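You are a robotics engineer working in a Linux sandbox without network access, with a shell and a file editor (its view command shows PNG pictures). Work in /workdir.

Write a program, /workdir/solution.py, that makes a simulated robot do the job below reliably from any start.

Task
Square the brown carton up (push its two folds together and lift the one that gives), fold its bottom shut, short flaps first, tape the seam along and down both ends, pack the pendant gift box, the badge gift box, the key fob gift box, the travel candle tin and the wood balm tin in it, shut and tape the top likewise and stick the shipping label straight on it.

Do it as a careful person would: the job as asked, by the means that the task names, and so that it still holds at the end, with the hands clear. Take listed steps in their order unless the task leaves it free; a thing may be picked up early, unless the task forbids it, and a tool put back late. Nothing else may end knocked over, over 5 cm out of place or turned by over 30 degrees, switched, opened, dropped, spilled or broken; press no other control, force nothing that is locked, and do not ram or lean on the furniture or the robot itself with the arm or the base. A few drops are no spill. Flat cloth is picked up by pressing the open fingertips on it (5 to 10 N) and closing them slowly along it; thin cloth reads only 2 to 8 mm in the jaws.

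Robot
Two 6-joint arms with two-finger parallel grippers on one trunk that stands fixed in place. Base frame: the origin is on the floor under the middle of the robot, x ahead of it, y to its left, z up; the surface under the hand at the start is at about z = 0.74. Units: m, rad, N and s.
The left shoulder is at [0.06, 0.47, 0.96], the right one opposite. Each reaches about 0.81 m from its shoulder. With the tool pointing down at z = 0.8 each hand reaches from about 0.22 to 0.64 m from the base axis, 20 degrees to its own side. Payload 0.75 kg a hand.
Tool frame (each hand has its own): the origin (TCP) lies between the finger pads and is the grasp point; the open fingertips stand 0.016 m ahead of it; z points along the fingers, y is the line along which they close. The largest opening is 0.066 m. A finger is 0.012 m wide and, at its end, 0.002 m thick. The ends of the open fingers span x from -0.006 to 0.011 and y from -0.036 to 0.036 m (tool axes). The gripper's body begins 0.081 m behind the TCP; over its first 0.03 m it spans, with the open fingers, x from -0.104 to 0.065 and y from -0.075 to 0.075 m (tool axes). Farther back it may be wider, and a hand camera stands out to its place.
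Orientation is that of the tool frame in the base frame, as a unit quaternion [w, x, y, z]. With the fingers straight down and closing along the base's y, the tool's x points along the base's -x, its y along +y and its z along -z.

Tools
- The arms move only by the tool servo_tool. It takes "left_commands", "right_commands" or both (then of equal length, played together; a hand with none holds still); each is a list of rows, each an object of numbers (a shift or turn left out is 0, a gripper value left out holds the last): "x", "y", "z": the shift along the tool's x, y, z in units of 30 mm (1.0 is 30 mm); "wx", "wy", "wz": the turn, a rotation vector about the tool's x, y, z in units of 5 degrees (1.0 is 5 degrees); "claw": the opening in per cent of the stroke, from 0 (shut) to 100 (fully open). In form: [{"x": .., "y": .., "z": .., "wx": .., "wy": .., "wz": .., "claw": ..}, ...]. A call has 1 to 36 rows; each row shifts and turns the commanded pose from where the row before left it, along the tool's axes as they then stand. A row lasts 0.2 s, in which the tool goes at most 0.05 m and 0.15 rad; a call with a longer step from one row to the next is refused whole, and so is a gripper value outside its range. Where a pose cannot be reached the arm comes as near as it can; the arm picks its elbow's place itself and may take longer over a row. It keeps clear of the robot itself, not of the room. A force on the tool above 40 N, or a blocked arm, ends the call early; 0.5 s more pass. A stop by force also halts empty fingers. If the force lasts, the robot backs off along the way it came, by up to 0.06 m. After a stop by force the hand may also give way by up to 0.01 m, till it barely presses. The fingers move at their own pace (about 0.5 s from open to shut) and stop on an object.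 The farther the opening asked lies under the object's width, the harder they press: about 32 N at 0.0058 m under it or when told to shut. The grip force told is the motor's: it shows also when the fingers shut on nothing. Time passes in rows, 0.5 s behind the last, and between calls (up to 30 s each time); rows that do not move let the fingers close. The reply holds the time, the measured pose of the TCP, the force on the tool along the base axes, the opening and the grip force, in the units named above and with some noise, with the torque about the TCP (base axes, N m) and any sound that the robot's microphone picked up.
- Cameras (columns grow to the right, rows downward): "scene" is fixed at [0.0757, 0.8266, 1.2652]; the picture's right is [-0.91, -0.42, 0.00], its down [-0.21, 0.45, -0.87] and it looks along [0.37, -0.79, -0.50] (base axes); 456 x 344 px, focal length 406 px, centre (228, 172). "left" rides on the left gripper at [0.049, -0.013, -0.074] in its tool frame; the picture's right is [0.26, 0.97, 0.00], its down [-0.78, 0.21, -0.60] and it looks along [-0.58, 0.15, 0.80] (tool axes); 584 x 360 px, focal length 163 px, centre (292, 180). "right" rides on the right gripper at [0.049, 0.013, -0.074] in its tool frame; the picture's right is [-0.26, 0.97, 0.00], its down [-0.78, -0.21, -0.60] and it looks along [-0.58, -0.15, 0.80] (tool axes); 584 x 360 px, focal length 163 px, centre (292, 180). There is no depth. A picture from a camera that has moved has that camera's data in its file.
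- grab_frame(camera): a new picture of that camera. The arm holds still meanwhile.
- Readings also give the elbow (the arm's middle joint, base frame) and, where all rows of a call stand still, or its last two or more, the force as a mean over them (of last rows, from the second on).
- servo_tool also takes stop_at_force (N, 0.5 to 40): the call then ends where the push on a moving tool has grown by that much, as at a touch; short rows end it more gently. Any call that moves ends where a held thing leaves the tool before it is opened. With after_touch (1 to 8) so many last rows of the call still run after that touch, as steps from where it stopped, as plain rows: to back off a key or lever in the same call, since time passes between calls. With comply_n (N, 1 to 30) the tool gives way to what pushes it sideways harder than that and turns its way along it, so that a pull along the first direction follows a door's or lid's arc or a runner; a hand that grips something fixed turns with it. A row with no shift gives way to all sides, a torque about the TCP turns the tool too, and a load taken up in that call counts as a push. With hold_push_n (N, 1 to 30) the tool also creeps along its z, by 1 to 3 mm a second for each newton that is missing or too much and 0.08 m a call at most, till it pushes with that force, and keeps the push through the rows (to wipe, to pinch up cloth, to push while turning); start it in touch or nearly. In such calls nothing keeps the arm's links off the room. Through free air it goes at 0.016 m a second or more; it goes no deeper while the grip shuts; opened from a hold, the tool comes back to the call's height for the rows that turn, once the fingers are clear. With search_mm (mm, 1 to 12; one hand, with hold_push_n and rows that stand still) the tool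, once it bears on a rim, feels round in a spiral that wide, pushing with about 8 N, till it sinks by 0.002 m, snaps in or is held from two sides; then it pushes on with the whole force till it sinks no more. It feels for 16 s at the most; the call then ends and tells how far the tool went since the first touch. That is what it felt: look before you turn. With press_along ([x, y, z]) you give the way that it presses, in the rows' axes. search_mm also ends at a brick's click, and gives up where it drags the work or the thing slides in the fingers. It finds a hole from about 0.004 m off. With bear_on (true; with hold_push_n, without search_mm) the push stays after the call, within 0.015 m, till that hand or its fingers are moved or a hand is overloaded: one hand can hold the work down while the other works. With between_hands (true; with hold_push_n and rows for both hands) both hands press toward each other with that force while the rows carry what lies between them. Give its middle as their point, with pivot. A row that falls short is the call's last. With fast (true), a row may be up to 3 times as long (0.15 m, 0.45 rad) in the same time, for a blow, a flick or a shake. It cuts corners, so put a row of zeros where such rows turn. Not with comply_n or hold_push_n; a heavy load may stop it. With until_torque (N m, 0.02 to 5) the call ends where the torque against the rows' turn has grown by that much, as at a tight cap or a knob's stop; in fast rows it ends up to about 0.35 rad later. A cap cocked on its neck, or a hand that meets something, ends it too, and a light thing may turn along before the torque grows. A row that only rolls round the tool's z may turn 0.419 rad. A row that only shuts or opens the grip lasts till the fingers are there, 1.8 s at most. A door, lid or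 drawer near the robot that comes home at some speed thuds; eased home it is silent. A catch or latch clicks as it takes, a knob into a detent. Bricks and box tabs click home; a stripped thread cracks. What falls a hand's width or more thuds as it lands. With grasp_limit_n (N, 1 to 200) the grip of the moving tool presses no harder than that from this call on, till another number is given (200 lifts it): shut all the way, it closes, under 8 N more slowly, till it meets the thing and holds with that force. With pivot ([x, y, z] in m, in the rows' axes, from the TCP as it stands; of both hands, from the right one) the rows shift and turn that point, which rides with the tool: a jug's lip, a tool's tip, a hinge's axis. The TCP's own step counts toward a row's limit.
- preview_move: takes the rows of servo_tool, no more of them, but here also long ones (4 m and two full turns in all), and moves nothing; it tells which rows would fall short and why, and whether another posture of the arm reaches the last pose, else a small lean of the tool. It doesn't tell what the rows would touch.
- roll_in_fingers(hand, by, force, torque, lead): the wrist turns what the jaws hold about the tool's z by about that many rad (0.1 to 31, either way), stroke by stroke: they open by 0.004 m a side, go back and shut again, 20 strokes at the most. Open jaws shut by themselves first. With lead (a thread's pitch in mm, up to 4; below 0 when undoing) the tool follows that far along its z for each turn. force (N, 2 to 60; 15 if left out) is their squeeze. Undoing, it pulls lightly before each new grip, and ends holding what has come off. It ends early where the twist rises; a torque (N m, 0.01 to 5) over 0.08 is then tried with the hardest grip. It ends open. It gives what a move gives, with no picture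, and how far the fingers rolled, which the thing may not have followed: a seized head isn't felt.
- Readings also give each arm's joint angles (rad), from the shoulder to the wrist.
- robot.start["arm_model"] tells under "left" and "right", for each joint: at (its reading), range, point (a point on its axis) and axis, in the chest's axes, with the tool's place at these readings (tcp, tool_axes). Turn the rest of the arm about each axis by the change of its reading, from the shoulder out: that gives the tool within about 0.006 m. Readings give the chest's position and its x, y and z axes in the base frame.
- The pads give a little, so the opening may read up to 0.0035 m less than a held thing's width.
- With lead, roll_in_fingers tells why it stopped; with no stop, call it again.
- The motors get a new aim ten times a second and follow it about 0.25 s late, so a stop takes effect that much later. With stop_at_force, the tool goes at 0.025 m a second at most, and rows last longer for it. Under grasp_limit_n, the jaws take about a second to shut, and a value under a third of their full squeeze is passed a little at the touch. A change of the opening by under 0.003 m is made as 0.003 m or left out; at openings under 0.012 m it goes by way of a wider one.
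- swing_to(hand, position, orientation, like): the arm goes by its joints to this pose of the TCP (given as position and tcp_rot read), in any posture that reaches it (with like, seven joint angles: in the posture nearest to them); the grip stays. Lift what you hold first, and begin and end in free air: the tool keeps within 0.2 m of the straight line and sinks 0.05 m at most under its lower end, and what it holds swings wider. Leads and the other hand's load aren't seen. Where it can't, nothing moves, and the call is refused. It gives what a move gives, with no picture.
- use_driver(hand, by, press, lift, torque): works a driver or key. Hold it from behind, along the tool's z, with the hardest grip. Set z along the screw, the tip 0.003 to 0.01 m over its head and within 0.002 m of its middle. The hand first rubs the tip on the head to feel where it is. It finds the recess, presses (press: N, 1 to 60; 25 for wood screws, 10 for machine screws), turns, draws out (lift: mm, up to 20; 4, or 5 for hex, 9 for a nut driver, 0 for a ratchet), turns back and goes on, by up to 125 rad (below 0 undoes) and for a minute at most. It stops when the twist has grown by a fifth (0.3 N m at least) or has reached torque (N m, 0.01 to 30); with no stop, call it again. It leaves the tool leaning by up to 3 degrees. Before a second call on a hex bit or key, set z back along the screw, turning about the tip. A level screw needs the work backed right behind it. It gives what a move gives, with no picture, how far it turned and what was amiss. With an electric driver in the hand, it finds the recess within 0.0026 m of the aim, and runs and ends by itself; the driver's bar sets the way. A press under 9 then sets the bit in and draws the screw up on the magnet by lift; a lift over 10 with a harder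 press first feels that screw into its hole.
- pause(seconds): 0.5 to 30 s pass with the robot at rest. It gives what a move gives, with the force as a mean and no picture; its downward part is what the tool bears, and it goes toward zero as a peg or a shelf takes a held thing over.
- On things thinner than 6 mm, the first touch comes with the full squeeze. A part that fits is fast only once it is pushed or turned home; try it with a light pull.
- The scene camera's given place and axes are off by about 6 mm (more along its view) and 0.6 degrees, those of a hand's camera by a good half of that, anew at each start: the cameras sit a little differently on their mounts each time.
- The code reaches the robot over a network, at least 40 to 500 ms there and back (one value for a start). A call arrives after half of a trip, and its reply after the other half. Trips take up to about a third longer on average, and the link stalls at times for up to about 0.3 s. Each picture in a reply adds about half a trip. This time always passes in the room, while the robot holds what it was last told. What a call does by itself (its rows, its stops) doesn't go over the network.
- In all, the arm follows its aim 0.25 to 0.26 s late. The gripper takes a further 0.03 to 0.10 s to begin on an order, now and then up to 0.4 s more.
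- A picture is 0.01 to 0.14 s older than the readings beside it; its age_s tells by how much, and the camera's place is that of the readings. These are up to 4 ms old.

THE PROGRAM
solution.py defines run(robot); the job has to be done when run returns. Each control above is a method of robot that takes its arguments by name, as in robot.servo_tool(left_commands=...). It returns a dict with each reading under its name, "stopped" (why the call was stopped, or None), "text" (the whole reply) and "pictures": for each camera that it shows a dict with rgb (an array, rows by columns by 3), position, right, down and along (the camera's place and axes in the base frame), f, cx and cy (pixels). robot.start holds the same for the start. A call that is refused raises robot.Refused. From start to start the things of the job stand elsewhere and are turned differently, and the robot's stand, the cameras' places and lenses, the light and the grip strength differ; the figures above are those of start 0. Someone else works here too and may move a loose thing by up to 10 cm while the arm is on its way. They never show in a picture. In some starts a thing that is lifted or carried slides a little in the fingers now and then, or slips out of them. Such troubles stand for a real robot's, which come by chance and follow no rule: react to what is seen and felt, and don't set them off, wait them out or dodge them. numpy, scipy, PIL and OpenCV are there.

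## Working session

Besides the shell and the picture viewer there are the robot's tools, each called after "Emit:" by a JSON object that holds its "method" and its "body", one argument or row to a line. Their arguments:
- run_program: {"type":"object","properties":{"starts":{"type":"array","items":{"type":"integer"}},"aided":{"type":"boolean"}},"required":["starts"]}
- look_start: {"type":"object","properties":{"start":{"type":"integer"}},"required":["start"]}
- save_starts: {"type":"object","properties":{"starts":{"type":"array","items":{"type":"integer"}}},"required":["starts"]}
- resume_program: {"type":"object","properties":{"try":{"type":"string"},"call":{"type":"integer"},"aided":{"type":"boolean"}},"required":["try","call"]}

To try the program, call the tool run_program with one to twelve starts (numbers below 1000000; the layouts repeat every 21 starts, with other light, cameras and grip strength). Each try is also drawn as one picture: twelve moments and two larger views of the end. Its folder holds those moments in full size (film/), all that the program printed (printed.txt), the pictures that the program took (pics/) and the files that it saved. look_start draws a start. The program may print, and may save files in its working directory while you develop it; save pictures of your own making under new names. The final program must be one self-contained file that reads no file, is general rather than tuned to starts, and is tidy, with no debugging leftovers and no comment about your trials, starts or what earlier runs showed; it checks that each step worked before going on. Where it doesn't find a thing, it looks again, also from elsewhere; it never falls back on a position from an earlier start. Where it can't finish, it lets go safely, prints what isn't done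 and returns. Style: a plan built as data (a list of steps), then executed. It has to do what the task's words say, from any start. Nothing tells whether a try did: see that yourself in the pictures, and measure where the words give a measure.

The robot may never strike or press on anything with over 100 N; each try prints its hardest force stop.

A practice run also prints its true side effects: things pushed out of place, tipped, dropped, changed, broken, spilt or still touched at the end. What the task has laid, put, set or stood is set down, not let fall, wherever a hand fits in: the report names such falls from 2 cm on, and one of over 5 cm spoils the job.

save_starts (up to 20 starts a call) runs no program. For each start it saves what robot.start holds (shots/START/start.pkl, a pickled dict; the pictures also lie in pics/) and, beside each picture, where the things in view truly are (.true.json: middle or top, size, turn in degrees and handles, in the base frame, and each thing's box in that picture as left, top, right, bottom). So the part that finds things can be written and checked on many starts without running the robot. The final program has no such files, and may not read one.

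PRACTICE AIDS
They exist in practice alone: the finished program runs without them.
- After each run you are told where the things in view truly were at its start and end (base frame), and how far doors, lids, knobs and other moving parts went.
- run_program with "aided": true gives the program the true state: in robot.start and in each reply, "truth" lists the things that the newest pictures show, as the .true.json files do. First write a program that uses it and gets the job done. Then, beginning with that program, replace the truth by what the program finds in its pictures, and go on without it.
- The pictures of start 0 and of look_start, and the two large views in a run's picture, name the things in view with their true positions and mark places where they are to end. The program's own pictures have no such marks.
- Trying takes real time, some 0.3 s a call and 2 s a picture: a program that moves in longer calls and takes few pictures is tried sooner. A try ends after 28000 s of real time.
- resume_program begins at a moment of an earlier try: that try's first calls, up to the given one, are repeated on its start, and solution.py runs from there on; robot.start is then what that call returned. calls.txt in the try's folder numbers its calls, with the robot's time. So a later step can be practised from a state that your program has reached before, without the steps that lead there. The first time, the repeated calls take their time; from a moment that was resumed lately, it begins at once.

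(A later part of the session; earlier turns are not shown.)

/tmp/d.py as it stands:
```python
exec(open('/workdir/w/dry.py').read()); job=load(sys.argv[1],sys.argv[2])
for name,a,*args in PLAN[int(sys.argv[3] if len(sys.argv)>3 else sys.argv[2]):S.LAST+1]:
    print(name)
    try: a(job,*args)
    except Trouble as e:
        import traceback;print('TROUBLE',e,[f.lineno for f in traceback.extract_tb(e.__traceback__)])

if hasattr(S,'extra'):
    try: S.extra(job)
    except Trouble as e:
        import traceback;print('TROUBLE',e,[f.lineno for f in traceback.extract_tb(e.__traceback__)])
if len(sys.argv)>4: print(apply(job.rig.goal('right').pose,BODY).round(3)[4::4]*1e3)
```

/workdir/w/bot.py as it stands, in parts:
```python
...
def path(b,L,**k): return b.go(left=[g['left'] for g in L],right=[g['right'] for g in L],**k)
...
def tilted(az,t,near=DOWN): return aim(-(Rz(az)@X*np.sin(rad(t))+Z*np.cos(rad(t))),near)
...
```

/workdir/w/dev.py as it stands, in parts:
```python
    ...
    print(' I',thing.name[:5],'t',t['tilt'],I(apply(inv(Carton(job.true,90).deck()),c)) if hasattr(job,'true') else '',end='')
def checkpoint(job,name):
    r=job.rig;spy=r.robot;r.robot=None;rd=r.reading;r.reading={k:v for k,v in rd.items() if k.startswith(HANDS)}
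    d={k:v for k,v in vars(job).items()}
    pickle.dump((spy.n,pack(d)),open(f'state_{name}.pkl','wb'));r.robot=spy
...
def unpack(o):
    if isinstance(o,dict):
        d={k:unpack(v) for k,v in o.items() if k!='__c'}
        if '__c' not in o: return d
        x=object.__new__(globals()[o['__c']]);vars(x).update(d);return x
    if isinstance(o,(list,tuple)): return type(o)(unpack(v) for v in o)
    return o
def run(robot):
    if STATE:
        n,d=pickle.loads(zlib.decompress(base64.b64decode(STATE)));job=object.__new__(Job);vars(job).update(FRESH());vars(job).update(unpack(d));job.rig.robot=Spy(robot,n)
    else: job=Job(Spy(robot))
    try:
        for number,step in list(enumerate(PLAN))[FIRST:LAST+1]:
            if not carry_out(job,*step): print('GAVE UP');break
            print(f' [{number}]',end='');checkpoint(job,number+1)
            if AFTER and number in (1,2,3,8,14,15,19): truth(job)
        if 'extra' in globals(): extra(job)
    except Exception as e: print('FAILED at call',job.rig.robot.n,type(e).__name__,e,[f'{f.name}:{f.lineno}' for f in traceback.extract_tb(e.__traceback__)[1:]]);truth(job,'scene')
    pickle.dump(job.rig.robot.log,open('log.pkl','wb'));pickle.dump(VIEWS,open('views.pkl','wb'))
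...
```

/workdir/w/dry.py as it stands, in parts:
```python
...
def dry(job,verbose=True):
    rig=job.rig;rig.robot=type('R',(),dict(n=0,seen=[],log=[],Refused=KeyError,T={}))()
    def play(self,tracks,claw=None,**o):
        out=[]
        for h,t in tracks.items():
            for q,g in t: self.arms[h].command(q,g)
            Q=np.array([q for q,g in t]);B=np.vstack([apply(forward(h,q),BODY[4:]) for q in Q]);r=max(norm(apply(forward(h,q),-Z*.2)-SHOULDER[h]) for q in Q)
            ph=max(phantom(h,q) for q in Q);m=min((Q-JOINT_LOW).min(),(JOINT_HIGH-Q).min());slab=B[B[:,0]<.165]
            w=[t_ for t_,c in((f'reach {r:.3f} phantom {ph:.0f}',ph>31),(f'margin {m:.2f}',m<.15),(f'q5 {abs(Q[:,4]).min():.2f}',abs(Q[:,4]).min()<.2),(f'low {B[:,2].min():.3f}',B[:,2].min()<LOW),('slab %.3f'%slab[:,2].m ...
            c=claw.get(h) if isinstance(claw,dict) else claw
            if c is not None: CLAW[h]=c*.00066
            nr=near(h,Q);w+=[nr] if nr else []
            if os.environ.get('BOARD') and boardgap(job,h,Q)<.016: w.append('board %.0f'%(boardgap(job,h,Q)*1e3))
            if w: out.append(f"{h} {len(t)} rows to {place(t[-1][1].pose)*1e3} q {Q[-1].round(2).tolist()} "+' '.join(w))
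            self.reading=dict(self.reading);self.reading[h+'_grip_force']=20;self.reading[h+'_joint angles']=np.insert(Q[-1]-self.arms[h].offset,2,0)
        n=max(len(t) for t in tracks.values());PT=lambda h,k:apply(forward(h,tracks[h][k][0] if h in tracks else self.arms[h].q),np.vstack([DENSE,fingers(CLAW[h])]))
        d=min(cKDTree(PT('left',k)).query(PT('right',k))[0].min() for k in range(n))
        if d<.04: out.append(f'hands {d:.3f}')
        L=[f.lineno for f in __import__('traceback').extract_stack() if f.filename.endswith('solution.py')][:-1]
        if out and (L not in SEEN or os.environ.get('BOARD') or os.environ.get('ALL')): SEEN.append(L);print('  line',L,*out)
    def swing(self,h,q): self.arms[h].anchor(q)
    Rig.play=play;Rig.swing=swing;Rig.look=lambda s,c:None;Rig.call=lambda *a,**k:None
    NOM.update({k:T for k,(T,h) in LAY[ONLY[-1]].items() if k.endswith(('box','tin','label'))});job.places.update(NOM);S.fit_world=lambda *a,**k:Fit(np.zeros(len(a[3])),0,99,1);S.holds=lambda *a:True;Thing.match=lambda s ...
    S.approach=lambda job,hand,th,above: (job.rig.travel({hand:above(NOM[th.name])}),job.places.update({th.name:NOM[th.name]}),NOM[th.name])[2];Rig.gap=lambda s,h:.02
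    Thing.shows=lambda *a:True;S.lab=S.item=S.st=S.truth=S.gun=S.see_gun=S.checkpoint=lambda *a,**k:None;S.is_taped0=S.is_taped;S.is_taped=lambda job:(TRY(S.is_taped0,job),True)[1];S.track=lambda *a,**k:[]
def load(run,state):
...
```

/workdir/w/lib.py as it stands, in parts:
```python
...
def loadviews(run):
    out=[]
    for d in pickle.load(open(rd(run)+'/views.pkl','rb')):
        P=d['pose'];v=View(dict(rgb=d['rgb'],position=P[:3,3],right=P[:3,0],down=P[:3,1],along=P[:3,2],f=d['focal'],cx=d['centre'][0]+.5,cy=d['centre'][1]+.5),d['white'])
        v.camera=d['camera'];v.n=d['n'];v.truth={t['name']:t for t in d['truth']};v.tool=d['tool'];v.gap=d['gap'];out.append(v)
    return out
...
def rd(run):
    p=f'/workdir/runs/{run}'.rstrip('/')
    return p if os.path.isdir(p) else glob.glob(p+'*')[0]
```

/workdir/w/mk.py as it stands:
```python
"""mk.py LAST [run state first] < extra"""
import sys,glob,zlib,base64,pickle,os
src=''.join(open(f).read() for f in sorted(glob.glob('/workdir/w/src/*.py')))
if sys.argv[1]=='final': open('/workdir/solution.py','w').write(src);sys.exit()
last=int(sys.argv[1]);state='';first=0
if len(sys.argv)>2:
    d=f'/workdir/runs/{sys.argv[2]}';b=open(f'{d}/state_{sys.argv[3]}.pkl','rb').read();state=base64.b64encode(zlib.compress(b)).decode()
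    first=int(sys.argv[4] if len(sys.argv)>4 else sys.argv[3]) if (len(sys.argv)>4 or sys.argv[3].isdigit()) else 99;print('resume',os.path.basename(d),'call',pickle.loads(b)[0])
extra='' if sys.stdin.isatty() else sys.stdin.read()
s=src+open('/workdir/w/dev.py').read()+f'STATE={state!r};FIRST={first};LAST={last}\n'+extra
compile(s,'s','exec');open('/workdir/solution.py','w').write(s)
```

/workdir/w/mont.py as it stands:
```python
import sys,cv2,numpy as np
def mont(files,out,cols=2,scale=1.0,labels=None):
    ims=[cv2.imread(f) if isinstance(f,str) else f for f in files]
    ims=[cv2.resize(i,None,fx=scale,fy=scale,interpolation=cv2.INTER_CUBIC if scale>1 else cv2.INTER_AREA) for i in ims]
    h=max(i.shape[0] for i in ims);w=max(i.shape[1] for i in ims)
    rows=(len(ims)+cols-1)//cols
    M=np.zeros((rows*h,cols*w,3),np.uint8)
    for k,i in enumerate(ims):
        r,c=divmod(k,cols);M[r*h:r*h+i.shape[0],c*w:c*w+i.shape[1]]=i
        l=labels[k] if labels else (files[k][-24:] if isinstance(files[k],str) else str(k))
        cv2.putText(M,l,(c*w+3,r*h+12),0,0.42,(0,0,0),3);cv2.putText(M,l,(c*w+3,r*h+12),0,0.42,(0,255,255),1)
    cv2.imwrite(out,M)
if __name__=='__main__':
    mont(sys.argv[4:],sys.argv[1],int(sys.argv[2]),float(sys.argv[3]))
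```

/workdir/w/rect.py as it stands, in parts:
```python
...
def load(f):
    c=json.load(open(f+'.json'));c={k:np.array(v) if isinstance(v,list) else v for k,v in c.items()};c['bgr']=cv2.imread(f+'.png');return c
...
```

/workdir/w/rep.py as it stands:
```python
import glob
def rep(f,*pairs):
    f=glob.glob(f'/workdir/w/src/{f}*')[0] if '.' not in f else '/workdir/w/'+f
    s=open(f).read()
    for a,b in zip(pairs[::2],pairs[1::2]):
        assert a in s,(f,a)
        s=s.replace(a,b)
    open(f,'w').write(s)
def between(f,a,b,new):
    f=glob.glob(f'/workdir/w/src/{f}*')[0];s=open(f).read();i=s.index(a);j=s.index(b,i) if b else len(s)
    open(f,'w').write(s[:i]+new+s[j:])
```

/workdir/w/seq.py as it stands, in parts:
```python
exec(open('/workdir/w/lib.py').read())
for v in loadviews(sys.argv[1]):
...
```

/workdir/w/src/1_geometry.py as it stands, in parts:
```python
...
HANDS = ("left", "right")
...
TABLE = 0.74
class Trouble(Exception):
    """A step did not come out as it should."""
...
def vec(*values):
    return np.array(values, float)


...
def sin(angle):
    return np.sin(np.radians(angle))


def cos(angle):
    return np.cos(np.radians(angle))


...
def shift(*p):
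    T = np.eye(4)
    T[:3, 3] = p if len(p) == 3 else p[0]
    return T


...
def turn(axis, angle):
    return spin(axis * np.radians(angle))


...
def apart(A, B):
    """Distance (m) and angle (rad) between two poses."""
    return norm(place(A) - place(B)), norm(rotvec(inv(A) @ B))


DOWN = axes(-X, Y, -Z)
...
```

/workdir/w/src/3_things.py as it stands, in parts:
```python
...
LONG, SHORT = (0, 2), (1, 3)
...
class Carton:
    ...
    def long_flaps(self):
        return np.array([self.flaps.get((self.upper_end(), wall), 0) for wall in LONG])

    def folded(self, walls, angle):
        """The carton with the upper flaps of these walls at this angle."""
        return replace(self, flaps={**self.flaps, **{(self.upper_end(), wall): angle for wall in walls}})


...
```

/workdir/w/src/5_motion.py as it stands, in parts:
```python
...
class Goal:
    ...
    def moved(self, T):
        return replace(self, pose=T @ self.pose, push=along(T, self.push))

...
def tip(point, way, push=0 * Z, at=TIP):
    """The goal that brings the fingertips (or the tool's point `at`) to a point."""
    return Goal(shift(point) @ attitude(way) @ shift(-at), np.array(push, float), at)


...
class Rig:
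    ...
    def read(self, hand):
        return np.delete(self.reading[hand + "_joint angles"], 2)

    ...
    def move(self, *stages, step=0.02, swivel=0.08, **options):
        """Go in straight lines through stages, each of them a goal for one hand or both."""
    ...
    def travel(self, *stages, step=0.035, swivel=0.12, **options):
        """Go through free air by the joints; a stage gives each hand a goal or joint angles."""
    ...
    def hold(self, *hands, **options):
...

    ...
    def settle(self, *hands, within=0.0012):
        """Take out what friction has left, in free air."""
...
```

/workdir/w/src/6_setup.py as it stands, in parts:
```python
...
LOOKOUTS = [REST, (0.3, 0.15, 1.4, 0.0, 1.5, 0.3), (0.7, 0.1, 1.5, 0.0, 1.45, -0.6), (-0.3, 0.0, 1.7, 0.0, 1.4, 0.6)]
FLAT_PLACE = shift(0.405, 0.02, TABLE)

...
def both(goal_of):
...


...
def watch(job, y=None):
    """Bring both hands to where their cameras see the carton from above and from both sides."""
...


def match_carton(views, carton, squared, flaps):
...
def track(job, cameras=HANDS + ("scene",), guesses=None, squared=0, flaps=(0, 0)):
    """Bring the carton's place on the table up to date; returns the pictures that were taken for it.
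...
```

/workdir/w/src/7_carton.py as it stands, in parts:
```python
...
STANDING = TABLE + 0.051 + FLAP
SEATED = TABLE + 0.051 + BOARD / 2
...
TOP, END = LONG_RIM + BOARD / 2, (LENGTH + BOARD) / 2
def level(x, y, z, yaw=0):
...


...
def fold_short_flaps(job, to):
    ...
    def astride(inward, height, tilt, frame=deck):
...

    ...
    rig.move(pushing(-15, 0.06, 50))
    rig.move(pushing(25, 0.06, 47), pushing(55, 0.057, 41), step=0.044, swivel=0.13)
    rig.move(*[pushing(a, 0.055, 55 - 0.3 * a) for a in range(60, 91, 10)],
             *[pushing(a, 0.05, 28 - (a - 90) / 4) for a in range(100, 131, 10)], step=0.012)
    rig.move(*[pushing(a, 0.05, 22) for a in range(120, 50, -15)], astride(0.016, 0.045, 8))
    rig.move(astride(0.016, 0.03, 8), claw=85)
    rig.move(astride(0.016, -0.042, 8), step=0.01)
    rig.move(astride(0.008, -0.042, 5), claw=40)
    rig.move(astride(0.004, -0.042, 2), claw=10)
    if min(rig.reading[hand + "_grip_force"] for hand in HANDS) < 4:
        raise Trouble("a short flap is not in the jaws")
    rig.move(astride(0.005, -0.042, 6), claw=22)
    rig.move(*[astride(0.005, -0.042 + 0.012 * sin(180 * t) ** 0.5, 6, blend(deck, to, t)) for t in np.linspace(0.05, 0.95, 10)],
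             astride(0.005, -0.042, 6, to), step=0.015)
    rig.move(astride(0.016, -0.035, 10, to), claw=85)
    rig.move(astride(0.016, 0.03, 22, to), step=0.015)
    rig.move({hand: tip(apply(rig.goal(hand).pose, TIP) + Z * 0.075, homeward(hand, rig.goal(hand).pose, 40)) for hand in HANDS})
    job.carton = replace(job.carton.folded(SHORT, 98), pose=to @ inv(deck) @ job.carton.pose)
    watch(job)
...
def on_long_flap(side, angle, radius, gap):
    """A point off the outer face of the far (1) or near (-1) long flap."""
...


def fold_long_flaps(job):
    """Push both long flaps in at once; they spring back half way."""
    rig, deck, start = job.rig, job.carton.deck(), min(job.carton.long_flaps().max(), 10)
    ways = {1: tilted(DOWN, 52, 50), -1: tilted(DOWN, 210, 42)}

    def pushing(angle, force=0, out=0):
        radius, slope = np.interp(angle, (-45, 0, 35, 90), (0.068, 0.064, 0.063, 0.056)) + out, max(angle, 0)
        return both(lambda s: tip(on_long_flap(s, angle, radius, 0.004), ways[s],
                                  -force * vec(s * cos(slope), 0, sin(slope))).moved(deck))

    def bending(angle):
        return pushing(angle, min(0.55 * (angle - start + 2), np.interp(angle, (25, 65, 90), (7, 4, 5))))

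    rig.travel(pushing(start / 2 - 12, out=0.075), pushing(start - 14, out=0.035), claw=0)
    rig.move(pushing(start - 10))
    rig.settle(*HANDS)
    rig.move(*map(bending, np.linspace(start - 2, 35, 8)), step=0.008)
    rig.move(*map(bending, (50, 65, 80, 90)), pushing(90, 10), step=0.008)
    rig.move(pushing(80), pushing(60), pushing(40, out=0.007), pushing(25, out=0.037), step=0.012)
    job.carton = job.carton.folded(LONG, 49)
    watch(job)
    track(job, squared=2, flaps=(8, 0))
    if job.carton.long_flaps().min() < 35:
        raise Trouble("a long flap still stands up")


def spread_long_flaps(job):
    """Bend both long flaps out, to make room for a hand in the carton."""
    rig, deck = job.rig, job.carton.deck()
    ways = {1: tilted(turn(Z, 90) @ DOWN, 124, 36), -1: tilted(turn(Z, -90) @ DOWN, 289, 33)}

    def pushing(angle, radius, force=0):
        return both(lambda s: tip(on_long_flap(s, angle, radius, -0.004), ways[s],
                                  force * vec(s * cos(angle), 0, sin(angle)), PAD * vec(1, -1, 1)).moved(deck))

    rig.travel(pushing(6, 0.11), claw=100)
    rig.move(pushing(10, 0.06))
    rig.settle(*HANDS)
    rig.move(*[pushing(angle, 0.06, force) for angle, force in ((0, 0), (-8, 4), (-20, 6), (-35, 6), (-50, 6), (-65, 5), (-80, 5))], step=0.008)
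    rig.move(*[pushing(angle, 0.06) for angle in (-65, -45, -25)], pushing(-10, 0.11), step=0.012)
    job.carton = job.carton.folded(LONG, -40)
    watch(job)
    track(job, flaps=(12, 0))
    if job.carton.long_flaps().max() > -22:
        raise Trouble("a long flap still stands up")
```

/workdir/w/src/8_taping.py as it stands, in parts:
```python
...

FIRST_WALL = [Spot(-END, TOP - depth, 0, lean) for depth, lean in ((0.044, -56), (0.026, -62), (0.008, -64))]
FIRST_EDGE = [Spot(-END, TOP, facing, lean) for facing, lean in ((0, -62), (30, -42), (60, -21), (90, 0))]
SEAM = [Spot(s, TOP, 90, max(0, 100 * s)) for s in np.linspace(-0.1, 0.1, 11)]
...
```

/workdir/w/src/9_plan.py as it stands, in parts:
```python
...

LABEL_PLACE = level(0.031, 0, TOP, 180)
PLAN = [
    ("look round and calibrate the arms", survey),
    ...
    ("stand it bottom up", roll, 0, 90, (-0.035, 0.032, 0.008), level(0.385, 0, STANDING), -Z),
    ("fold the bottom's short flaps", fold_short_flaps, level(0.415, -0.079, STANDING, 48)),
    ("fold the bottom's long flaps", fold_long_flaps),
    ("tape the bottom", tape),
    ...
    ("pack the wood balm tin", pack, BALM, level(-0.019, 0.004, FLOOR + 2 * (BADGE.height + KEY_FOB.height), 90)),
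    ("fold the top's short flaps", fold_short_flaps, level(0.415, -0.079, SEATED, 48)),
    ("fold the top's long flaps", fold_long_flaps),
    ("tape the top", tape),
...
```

```bash
cd /workdir; python3 - <<'E'
import sys;sys.path.insert(0,'/workdir/w')
from rep import *
rep('8_','((0.044, -56), (0.026, -62), (0.008, -64))','((0.044, -52), (0.026, -54), (0.008, -55))')
rep('8_','((0, -62), (30, -42), (60, -21), (90, 0))','((0, -54), (30, -36), (60, -18), (90, 0))')
rep('6_','FLAT_PLACE = shift(0.405, 0.02, TABLE)','FLAT_PLACE = shift(0.405, 0.02, TABLE) @ turn(Z, -4)')
rep('7_','''    rig.move(astride(0.004, -0.042, 2), claw=10)
''','''    rig.move(astride(0.004, -0.042, 2), claw=10)
    rig.hold(*HANDS)
''')
s=open('w/src/7_carton.py').read()
a=s.index('def fold_long_flaps(');b=s.index('def spread_long_flaps(')
s=s[:a]+'''def fold_long_flaps(job, to):
    """Fold the near long flap and then the far one, and slide the carton to `to` while both are down.

    A push on one flap would shove the light carton away: so the left finger first backs it, low on
    the far flap, and then the right finger holds it down. The flaps spring back half way.
    """
    rig, before, deck = job.rig, job.carton, job.carton.deck()
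    start = min(before.long_flaps().max(), 10)
    rest, ways = max(start, -25), {1: tilted(DOWN, 52, 50), -1: tilted(DOWN, 210, 42)}

    def finger(side, angle, force=0, out=0, frame=deck):
        radius, slope = np.interp(angle, (-45, 0, 35, 90), (0.068, 0.064, 0.063, 0.056)) + out, max(angle, 0)
        return tip(on_long_flap(side, angle, radius, 0.004), ways[side], -force * vec(side * cos(slope), 0, sin(slope))).moved(frame)

    def pushing(angle, force=0, out=0, frame=deck):
        return both(lambda s: finger(s, angle, force, out, frame))

    def bending(angle, since=start):
        return min(0.55 * (angle - since + 2), np.interp(angle, (25, 65, 90), (7, 4, 5)))

    rig.travel(pushing(start / 2 - 12, out=0.075), pushing(start - 14, out=0.035), claw=0)
    rig.move(pushing(start - 10))
    rig.settle(*HANDS)
    rig.move(*[pushing(angle, bending(angle)) for angle in np.linspace(start - 2, 15, 5)], step=0.008)
    rig.move(*[{"left": finger(1, rest + give, bending(angle) * cos(angle), -0.024), "right": finger(-1, angle, bending(angle))}
               for angle, give in ((30, 20), (45, 20), (60, 14), (75, 7), (90, -2))], step=0.008)
    rig.move(*[{"left": finger(1, angle, bending(angle, rest)), "right": finger(-1, 90, 14)}
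               for angle in np.linspace(rest - 2, 90, 10)], step=0.008)
    rig.move(pushing(90, 10), pushing(90, 6), pushing(90, 6, frame=to), step=0.008)
    rig.move(*[pushing(angle, 0, out, to) for angle, out in ((80, 0), (60, 0), (40, 0.007), (25, 0.037))], step=0.012)
    before = job.carton = replace(before, pose=to @ inv(deck) @ before.pose)
    watch(job)
    track(job, guesses=[before.folded(walls, 49) for walls in (LONG, LONG[:1], LONG[1:])], squared=2, flaps=(8, 0))
    if job.carton.long_flaps().min() < 35:
        raise Trouble("a long flap still stands up")
    if apart(job.carton.deck(), to)[0] > 0.02:
        raise Trouble("the carton has slid away")


'''+s[b:]
open('w/src/7_carton.py','w').write(s)
rep('9_','''LABEL_PLACE = level(0.031, 0, TOP, 180)
''','''BOTTOM_UP, TOP_UP = (level(0.41, -0.085, height, 47) for height in (STANDING, SEATED))
LABEL_PLACE = level(0.031, 0, TOP, 180)
''')
rep('9_','fold_short_flaps, level(0.415, -0.079, STANDING, 48))','fold_short_flaps, BOTTOM_UP)')
rep('9_','fold_short_flaps, level(0.415, -0.079, SEATED, 48))','fold_short_flaps, TOP_UP)')
rep('9_','''bottom's long flaps", fold_long_flaps)''','''bottom's long flaps", fold_long_flaps, BOTTOM_UP)''')
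rep('9_','''top's long flaps", fold_long_flaps)''','''top's long flaps", fold_long_flaps, TOP_UP)''')
E
python3 w/mk.py 19 </dev/null
sed -i 's/S.track=lambda \*a,\*\*k:\[\]/S.track=lambda job,*a,guesses=None,**k:(setattr(job,"carton",(guesses or [job.carton])[0]),[])[1]/' w/dry.py
SKIP="box tin shipp" BOARD=1 python3 /tmp/d.py 102_start31 3 2>&1 | cut -c1-210 | head -70
```

```text
fold the bottom's short flaps
  line [1156] left 8 rows to [383.2  74.  898.9] q [0.8, 0.46, 1.5, 0.26, 0.97, 0.69] board -2 right 8 rows to [384.8 -75.4 898.9] q [0.8, 0.46, 1.49, 0.27, 0.98, 0.66] board -2
  line [1158] left 9 rows to [382.9  95.5 974.3] q [0.82, 0.42, 1.28, 0.1, 1.34, 0.81] board -2 right 9 rows to [385.  -96.9 974.3] q [0.82, 0.42, 1.28, 0.1, 1.35, 0.79] board -1
  line [1160] left 8 rows to [382.9  95.5 887.3] q [0.82, 0.49, 1.46, 0.11, 1.09, 0.79] board -2 right 8 rows to [385.  -96.9 887.3] q [0.82, 0.5, 1.45, 0.11, 1.1, 0.76] board -2
  line [1161] left 1 rows to [382.9 102.7 887.4] q [0.83, 0.5, 1.44, 0.06, 1.14, 0.81] board -2 right 1 rows to [ 385.1 -104.1  887.4] q [0.82, 0.5, 1.44, 0.07, 1.14, 0.78] board -2
  line [1162] left 1 rows to [382.8 105.9 887.5] q [0.84, 0.52, 1.41, 0.02, 1.19, 0.84] board -2 right 1 rows to [ 385.1 -107.2  887.5] q [0.83, 0.52, 1.41, 0.03, 1.19, 0.81] board -2
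  line [1163] left 1 rows to [382.8 105.9 887.5] q [0.84, 0.52, 1.41, 0.02, 1.19, 0.84] board -2 right 1 rows to [ 385.1 -107.2  887.5] q [0.83, 0.52, 1.41, 0.03, 1.19, 0.81] board -2
  line [1166] left 1 rows to [382.8 106.  887.4] q [0.82, 0.48, 1.47, 0.08, 1.11, 0.79] board 0 right 1 rows to [ 385.1 -107.3  887.4] q [0.81, 0.49, 1.46, 0.08, 1.12, 0.77] board 1
  line [1167] left 20 rows to [334.  -10.1 887.4] q [1.06, 0.7, 1.08, -0.03, 1.26, 1.89] board -2 right 20 rows to [ 490.1 -155.6  887.4] q [0.59, 0.72, 1.05, 0.1, 1.4, -0.25] board -2
  line [1169] left 1 rows to [341.3 -16.8 894.3] q [1.07, 0.68, 1.1, -0.06, 1.19, 1.9] board -2 right 1 rows to [ 482.8 -148.8  894.3] q [0.59, 0.72, 1.03, 0.17, 1.43, -0.26] board -2
  line [1170] left 5 rows to [338.9 -14.6 958.3] q [1.09, 0.48, 1.27, -0.15, 1.03, 1.97] board -2 right 5 rows to [ 485.2 -151.   958.3] q [0.51, 0.76, 0.79, 0.37, 1.71, -0.28] reach 0.580 phantom 42 board 0
  line [1171] right 11 rows to [ 472.3 -153.8 1032.7] q [0.66, 0.13, 1.66, -0.01, 0.66, -0.01] reach 0.568 phantom 35
fold the bottom's long flaps
  line [1203] left 11 rows to [ 481.3    4.8 1022.2] q [0.67, 0.55, 1.13, 0.73, 0.89, 1.18] reach 0.557 phantom 31
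  line [1206] left 6 rows to [453.5 -25.  988.3] q [0.75, 0.57, 1.22, 0.76, 0.76, 1.16] board 11
  line [1207] left 13 rows to [465.7 -11.8 965.9] q [0.71, 0.59, 1.26, 0.82, 0.74, 1.07] board 3 right 13 rows to [ 395.8 -108.5  934.6] q [0.65, 0.23, 1.89, 0.86, 0.6, -0.8] board -2
  line [1209] left 22 rows to [423.9 -56.7 929.9] q [0.83, 0.64, 1.3, 0.85, 0.59, 1.08] board -2 right 22 rows to [ 395.8 -108.5  934.6] q [0.65, 0.23, 1.89, 0.86, 0.6, -0.8] board -2 hands 0.031
  line [1211] left 3 rows to [423.9 -56.7 929.9] q [0.83, 0.64, 1.3, 0.85, 0.59, 1.08] board -2 right 3 rows to [ 395.8 -108.5  934.6] q [0.65, 0.23, 1.89, 0.86, 0.6, -0.8] board -2 hands 0.031
  line [1212] left 9 rows to [ 435.6  -44.1 1018.4] q [0.8, 0.55, 1.15, 0.67, 0.79, 1.3] board -2 right 9 rows to [ 384.1 -121.1 1023.2] q [0.64, 0.06, 1.79, 0.65, 0.8, -0.53] board -2 hands 0.032
tape the bottom
  line [1481, 1435, 1287] right 3 rows to [ 406.8 -303.6  794. ] q [0.59, 0.31, 2.38, -1.89, 0.3, -0.81] gun@2:0 gun r@0:6
  line [1481, 1435, 1289] right 4 rows to [ 406.8 -303.6  764. ] q [0.59, 0.42, 2.37, -2.17, 0.34, -0.52] gun@2:0 gun r@0:6
  line [1481, 1435, 1291, 792] right 1 rows to [ 406.8 -303.6  764. ] q [0.59, 0.42, 2.37, -2.17, 0.34, -0.52] gun@0:-15 gun r@0:6
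  line [1481, 1435, 1297] right 33 rows to [ 471.4 -305.5  911.9] q [0.08, 0.28, 1.9, 0.92, 0.96, -2.88] gun@0:-14 gun r@0:3
44/f11/g20.0 26/f11/g20.0 8/f11/g20.0 7/f11/g20.0 26/f11/g20.0 44/f11/g20.0   line [1481, 1447, 1425] right 3 rows to [ 245.4   75.4 1167.4] q [1.52, 0.41, 0.99, -0.97, 1.23, 0.46] reach 0.559 phantom 31
  line [1481, 1447, 1425] right 3 rows to [ 245.4   75.4 1197.4] q [1.52, 0.45, 0.83, -0.94, 1.3, 0.36] reach 0.576 phantom 39
  line [1481, 1451] right 18 rows to [ 562.4 -220.3 1136.3] q [0.32, 0.18, 1.37, 0.59, 0.79, -0.74] reach 0.563 phantom 33
  line [1481, 1452, 1310] right 31 rows to [ 406.4 -302.3  779.6] q [0.58, 0.35, 2.33, -1.63, 0.25, -1.06] gun@0:-13 gun r@0:3
  line [1481, 1452, 1312] right 2 rows to [ 406.8 -303.6  764. ] q [0.59, 0.42, 2.37, -2.17, 0.34, -0.52] gun@0:-15 gun r@0:6
  line [1481, 1452, 1315, 792] right 1 rows to [ 406.8 -303.6  764. ] q [0.59, 0.42, 2.37, -2.17, 0.34, -0.52] gun@2:3 gun r@0:7
  line [1481, 1452, 1316, 811] right 5 rows to [ 396.8 -303.6  854. ] q [0.61, 0.09, 2.39, -1.18, 0.32, -1.53] gun@2:3
turn the carton straight
lay it on its side
  line [1116] right 7 rows to [ 438.  -142.   900.5] q [0.33, 0.61, 1.89, 1.75, 1.25, 0.64] gun r@0:4
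 z0,0  line [1119] right 5 rows to [ 438.  -128.   900.5] q [0.36, 0.62, 1.87, 1.77, 1.23, 0.65] gun r@0:4
stand it on its bottom
 z-0,0open the top wide
  line [1234] left 14 rows to [520.4  58.3 880.4] q [0.67, 0.65, 1.33, 0.33, 0.58, 2.02] board -1 right 14 rows to [195.9  32.6 875.8] q [1.17, 0.44, 1.7, 0.64, 0.66, 2.29] board -1
  line [1235] left 11 rows to [477.2  58.3 975.1] q [0.73, 0.43, 1.38, 0.22, 0.73, 2.18] board 1 right 11 rows to [239.1  32.6 970.5] q [1.08, 0.37, 1.47, 0.51, 0.95, 2.42] board 1
pack the pendant gift box
   low 1.00 0  line [1576] left 4 rows to [395.8  45.  764.3] q [1.02, 0.8, 1.41, -0.47, 0.79, 1.33] board 7
  line [1577, 792] left 1 rows to [395.8  45.  764.3] q [1.02, 0.8, 1.41, -0.47, 0.79, 1.33] board 7
  line [1580] left 11 rows to [395.8  45.  885. ] q [1.02, 0.59, 1.33, -0.38, 1.04, 1.19] board 14
pack the badge gift box
   low 1.00 0  line [1576] left 4 rows to [324.2  45.  764.3] q [0.9, 0.94, 1.11, 0.3, 1.35, -2.35] board 7
  line [1577, 792] left 1 rows to [324.2  45.  764.3] q [0.9, 0.94, 1.11, 0.3, 1.35, -2.35] board 7
  line [1580] left 11 rows to [324.2  45.  885. ] q [0.9, 0.76, 1.02, 0.3, 1.6, -2.27] board 14
pack the key fob gift box
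   low 1.00 0  line [1572] left 7 rows to [332.2  45.  885. ] q [0.89, 0.79, 0.98, 0.29, 1.62, -2.28] reach 0.560 phantom 32
  line [1574] left 7 rows to [332.2  45.  810.3] q [0.89, 0.88, 1.06, 0.3, 1.45, -2.33] reach 0.558 phantom 31
  line [1576] left 4 rows to [332.2  45.  796.3] q [0.89, 0.9, 1.07, 0.3, 1.43, -2.34] board 15
  line [1577, 792] left 1 rows to [332.2  45.  796.3] q [0.89, 0.9, 1.07, 0.3, 1.43, -2.34] board 15
  line [1580] left 8 rows to [332.2  45.  885. ] q [0.89, 0.79, 0.98, 0.29, 1.62, -2.28] reach 0.560 phantom 32
pack the travel candle tin
   low 1.00 0pack the wood balm tin
   low 1.00 0  line [1574] right 5 rows to [341.   48.8 832.3] q [1.01, 0.76, 1.22, 0.27, 0.85, -0.71] board 12
  line [1576] right 4 rows to [341.   48.8 818.3] q [1.01, 0.78, 1.23, 0.28, 0.82, -0.72] board 3
  line [1577, 792] right 1 rows to [341.   48.8 818.3] q [1.01, 0.78, 1.23, 0.28, 0.82, -0.72] board 3
  line [1580] right 6 rows to [341.   48.8 885. ] q [1.01, 0.69, 1.16, 0.24, 0.98, -0.67] board 11
fold the top's short flaps
  line [1156] left 8 rows to [363.  119.7 825.6] q [0.76, 0.45, 1.8, 0.35, 0.7, 0.51] board -2 right 8 rows to [363.  -29.7 825.6] q [0.9, 0.63, 1.47, 0.27, 0.81, 0.73] board -2
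  line [1158] left 9 rows to [363.  141.2 901.1] q [0.78, 0.33, 1.67, 0.11, 1.05, 0.73] board -1 right 9 rows to [363.  -51.2 901.1] q [0.91, 0.55, 1.31, 0.09, 1.17, 0.88] board -2
  line [1160] left 8 rows to [363.  141.2 814.1] q [0.78, 0.48, 1.76, 0.14, 0.81, 0.69] board -2 right 8 rows to [363.  -51.2 814.1] q [0.91, 0.67, 1.41, 0.1, 0.95, 0.86] board -2
  line [1161] left 1 rows to [363.  148.4 814.2] q [0.79, 0.48, 1.75, 0.08, 0.85, 0.73] board -2 right 1 rows to [363.  -58.4 814.2] q [0.92, 0.67, 1.4, 0.06, 1.0, 0.88] board -2
  line [1162] left 1 rows to [363.  151.6 814.2] q [0.8, 0.5, 1.72, 0.03, 0.9, 0.78] board -2 right 1 rows to [363.  -61.6 814.2] q [0.92, 0.69, 1.36, 0.02, 1.06, 0.91] board -2
  line [1163] left 1 rows to [363.  151.6 814.2] q [0.8, 0.5, 1.72, 0.03, 0.9, 0.78] board -2 right 1 rows to [363.  -61.6 814.2] q [0.92, 0.69, 1.36, 0.02, 1.06, 0.91] board -2
  line [1166] left 1 rows to [363.  151.7 814.2] q [0.78, 0.47, 1.77, 0.1, 0.83, 0.71] board -0 right 1 rows to [363.  -61.7 814.2] q [0.91, 0.66, 1.43, 0.08, 0.97, 0.87] board -0
  line [1167] left 20 rows to [334.  -10.1 814.2] q [1.06, 0.79, 1.17, -0.04, 1.08, 1.9] board -2 right 20 rows to [ 490.1 -155.6  814.2] q [0.59, 0.81, 1.14, 0.11, 1.22, -0.27] board -2
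  line [1169] left 1 rows to [341.3 -16.8 821. ] q [1.07, 0.77, 1.19, -0.06, 1.01, 1.92] board -2
  line [1170] left 5 rows to [338.9 -14.6 885.1] q [1.09, 0.56, 1.4, -0.17, 0.83, 2.01] board 1 right 5 rows to [ 485.2 -151.   885.1] q [0.51, 0.79, 0.98, 0.37, 1.5, -0.36] reach 0.561 phantom 32
```

```bash
cd /workdir; cat > /tmp/h.py <<'E'
exec(open('/workdir/w/lib.py').read())
exec(open('/workdir/w/dev.py').read().split('def checkpoint')[1].split('def run(')[0].split('\n',4)[4])
for run in ('102_start12','102_start31','102_start9','102_start3'):
    n,d=pickle.load(open(rd(run)+'/state_4.pkl','rb'));n5,d5=pickle.load(open(rd(run)+'/state_5.pkl','rb'))
    before=unpack(d['carton']);V=[v for v in loadviews(run) if n5-3<v.n<=n5]
    base=unpack(d5['carton']).pose
    print(run,[(round(r[0],2),r[1].long_flaps().round()) for w in (LONG,LONG[:1],LONG[1:]) for r in [match_carton(V,replace(before,pose=base).folded(w,49),2,(8,0))]])
E
python3 /tmp/h.py
```

```text
102_start12 [(0.77, array([41., 35.])), (0.97, array([41., 11.])), (0.58, array([ 0., 35.]))]Traceback (most recent call last):
  File "/tmp/h.py", line 5, in <module>
    before=unpack(d['carton']);V=[v for v in loadviews(run) if n5-3<v.n<=n5]
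                                             ~~~~~~~~~^^^^^
  File "<string>", line 21, in loadviews
FileNotFoundError: [Errno 2] No such file or directory: '/workdir/runs/102_start31/views.pkl'
```

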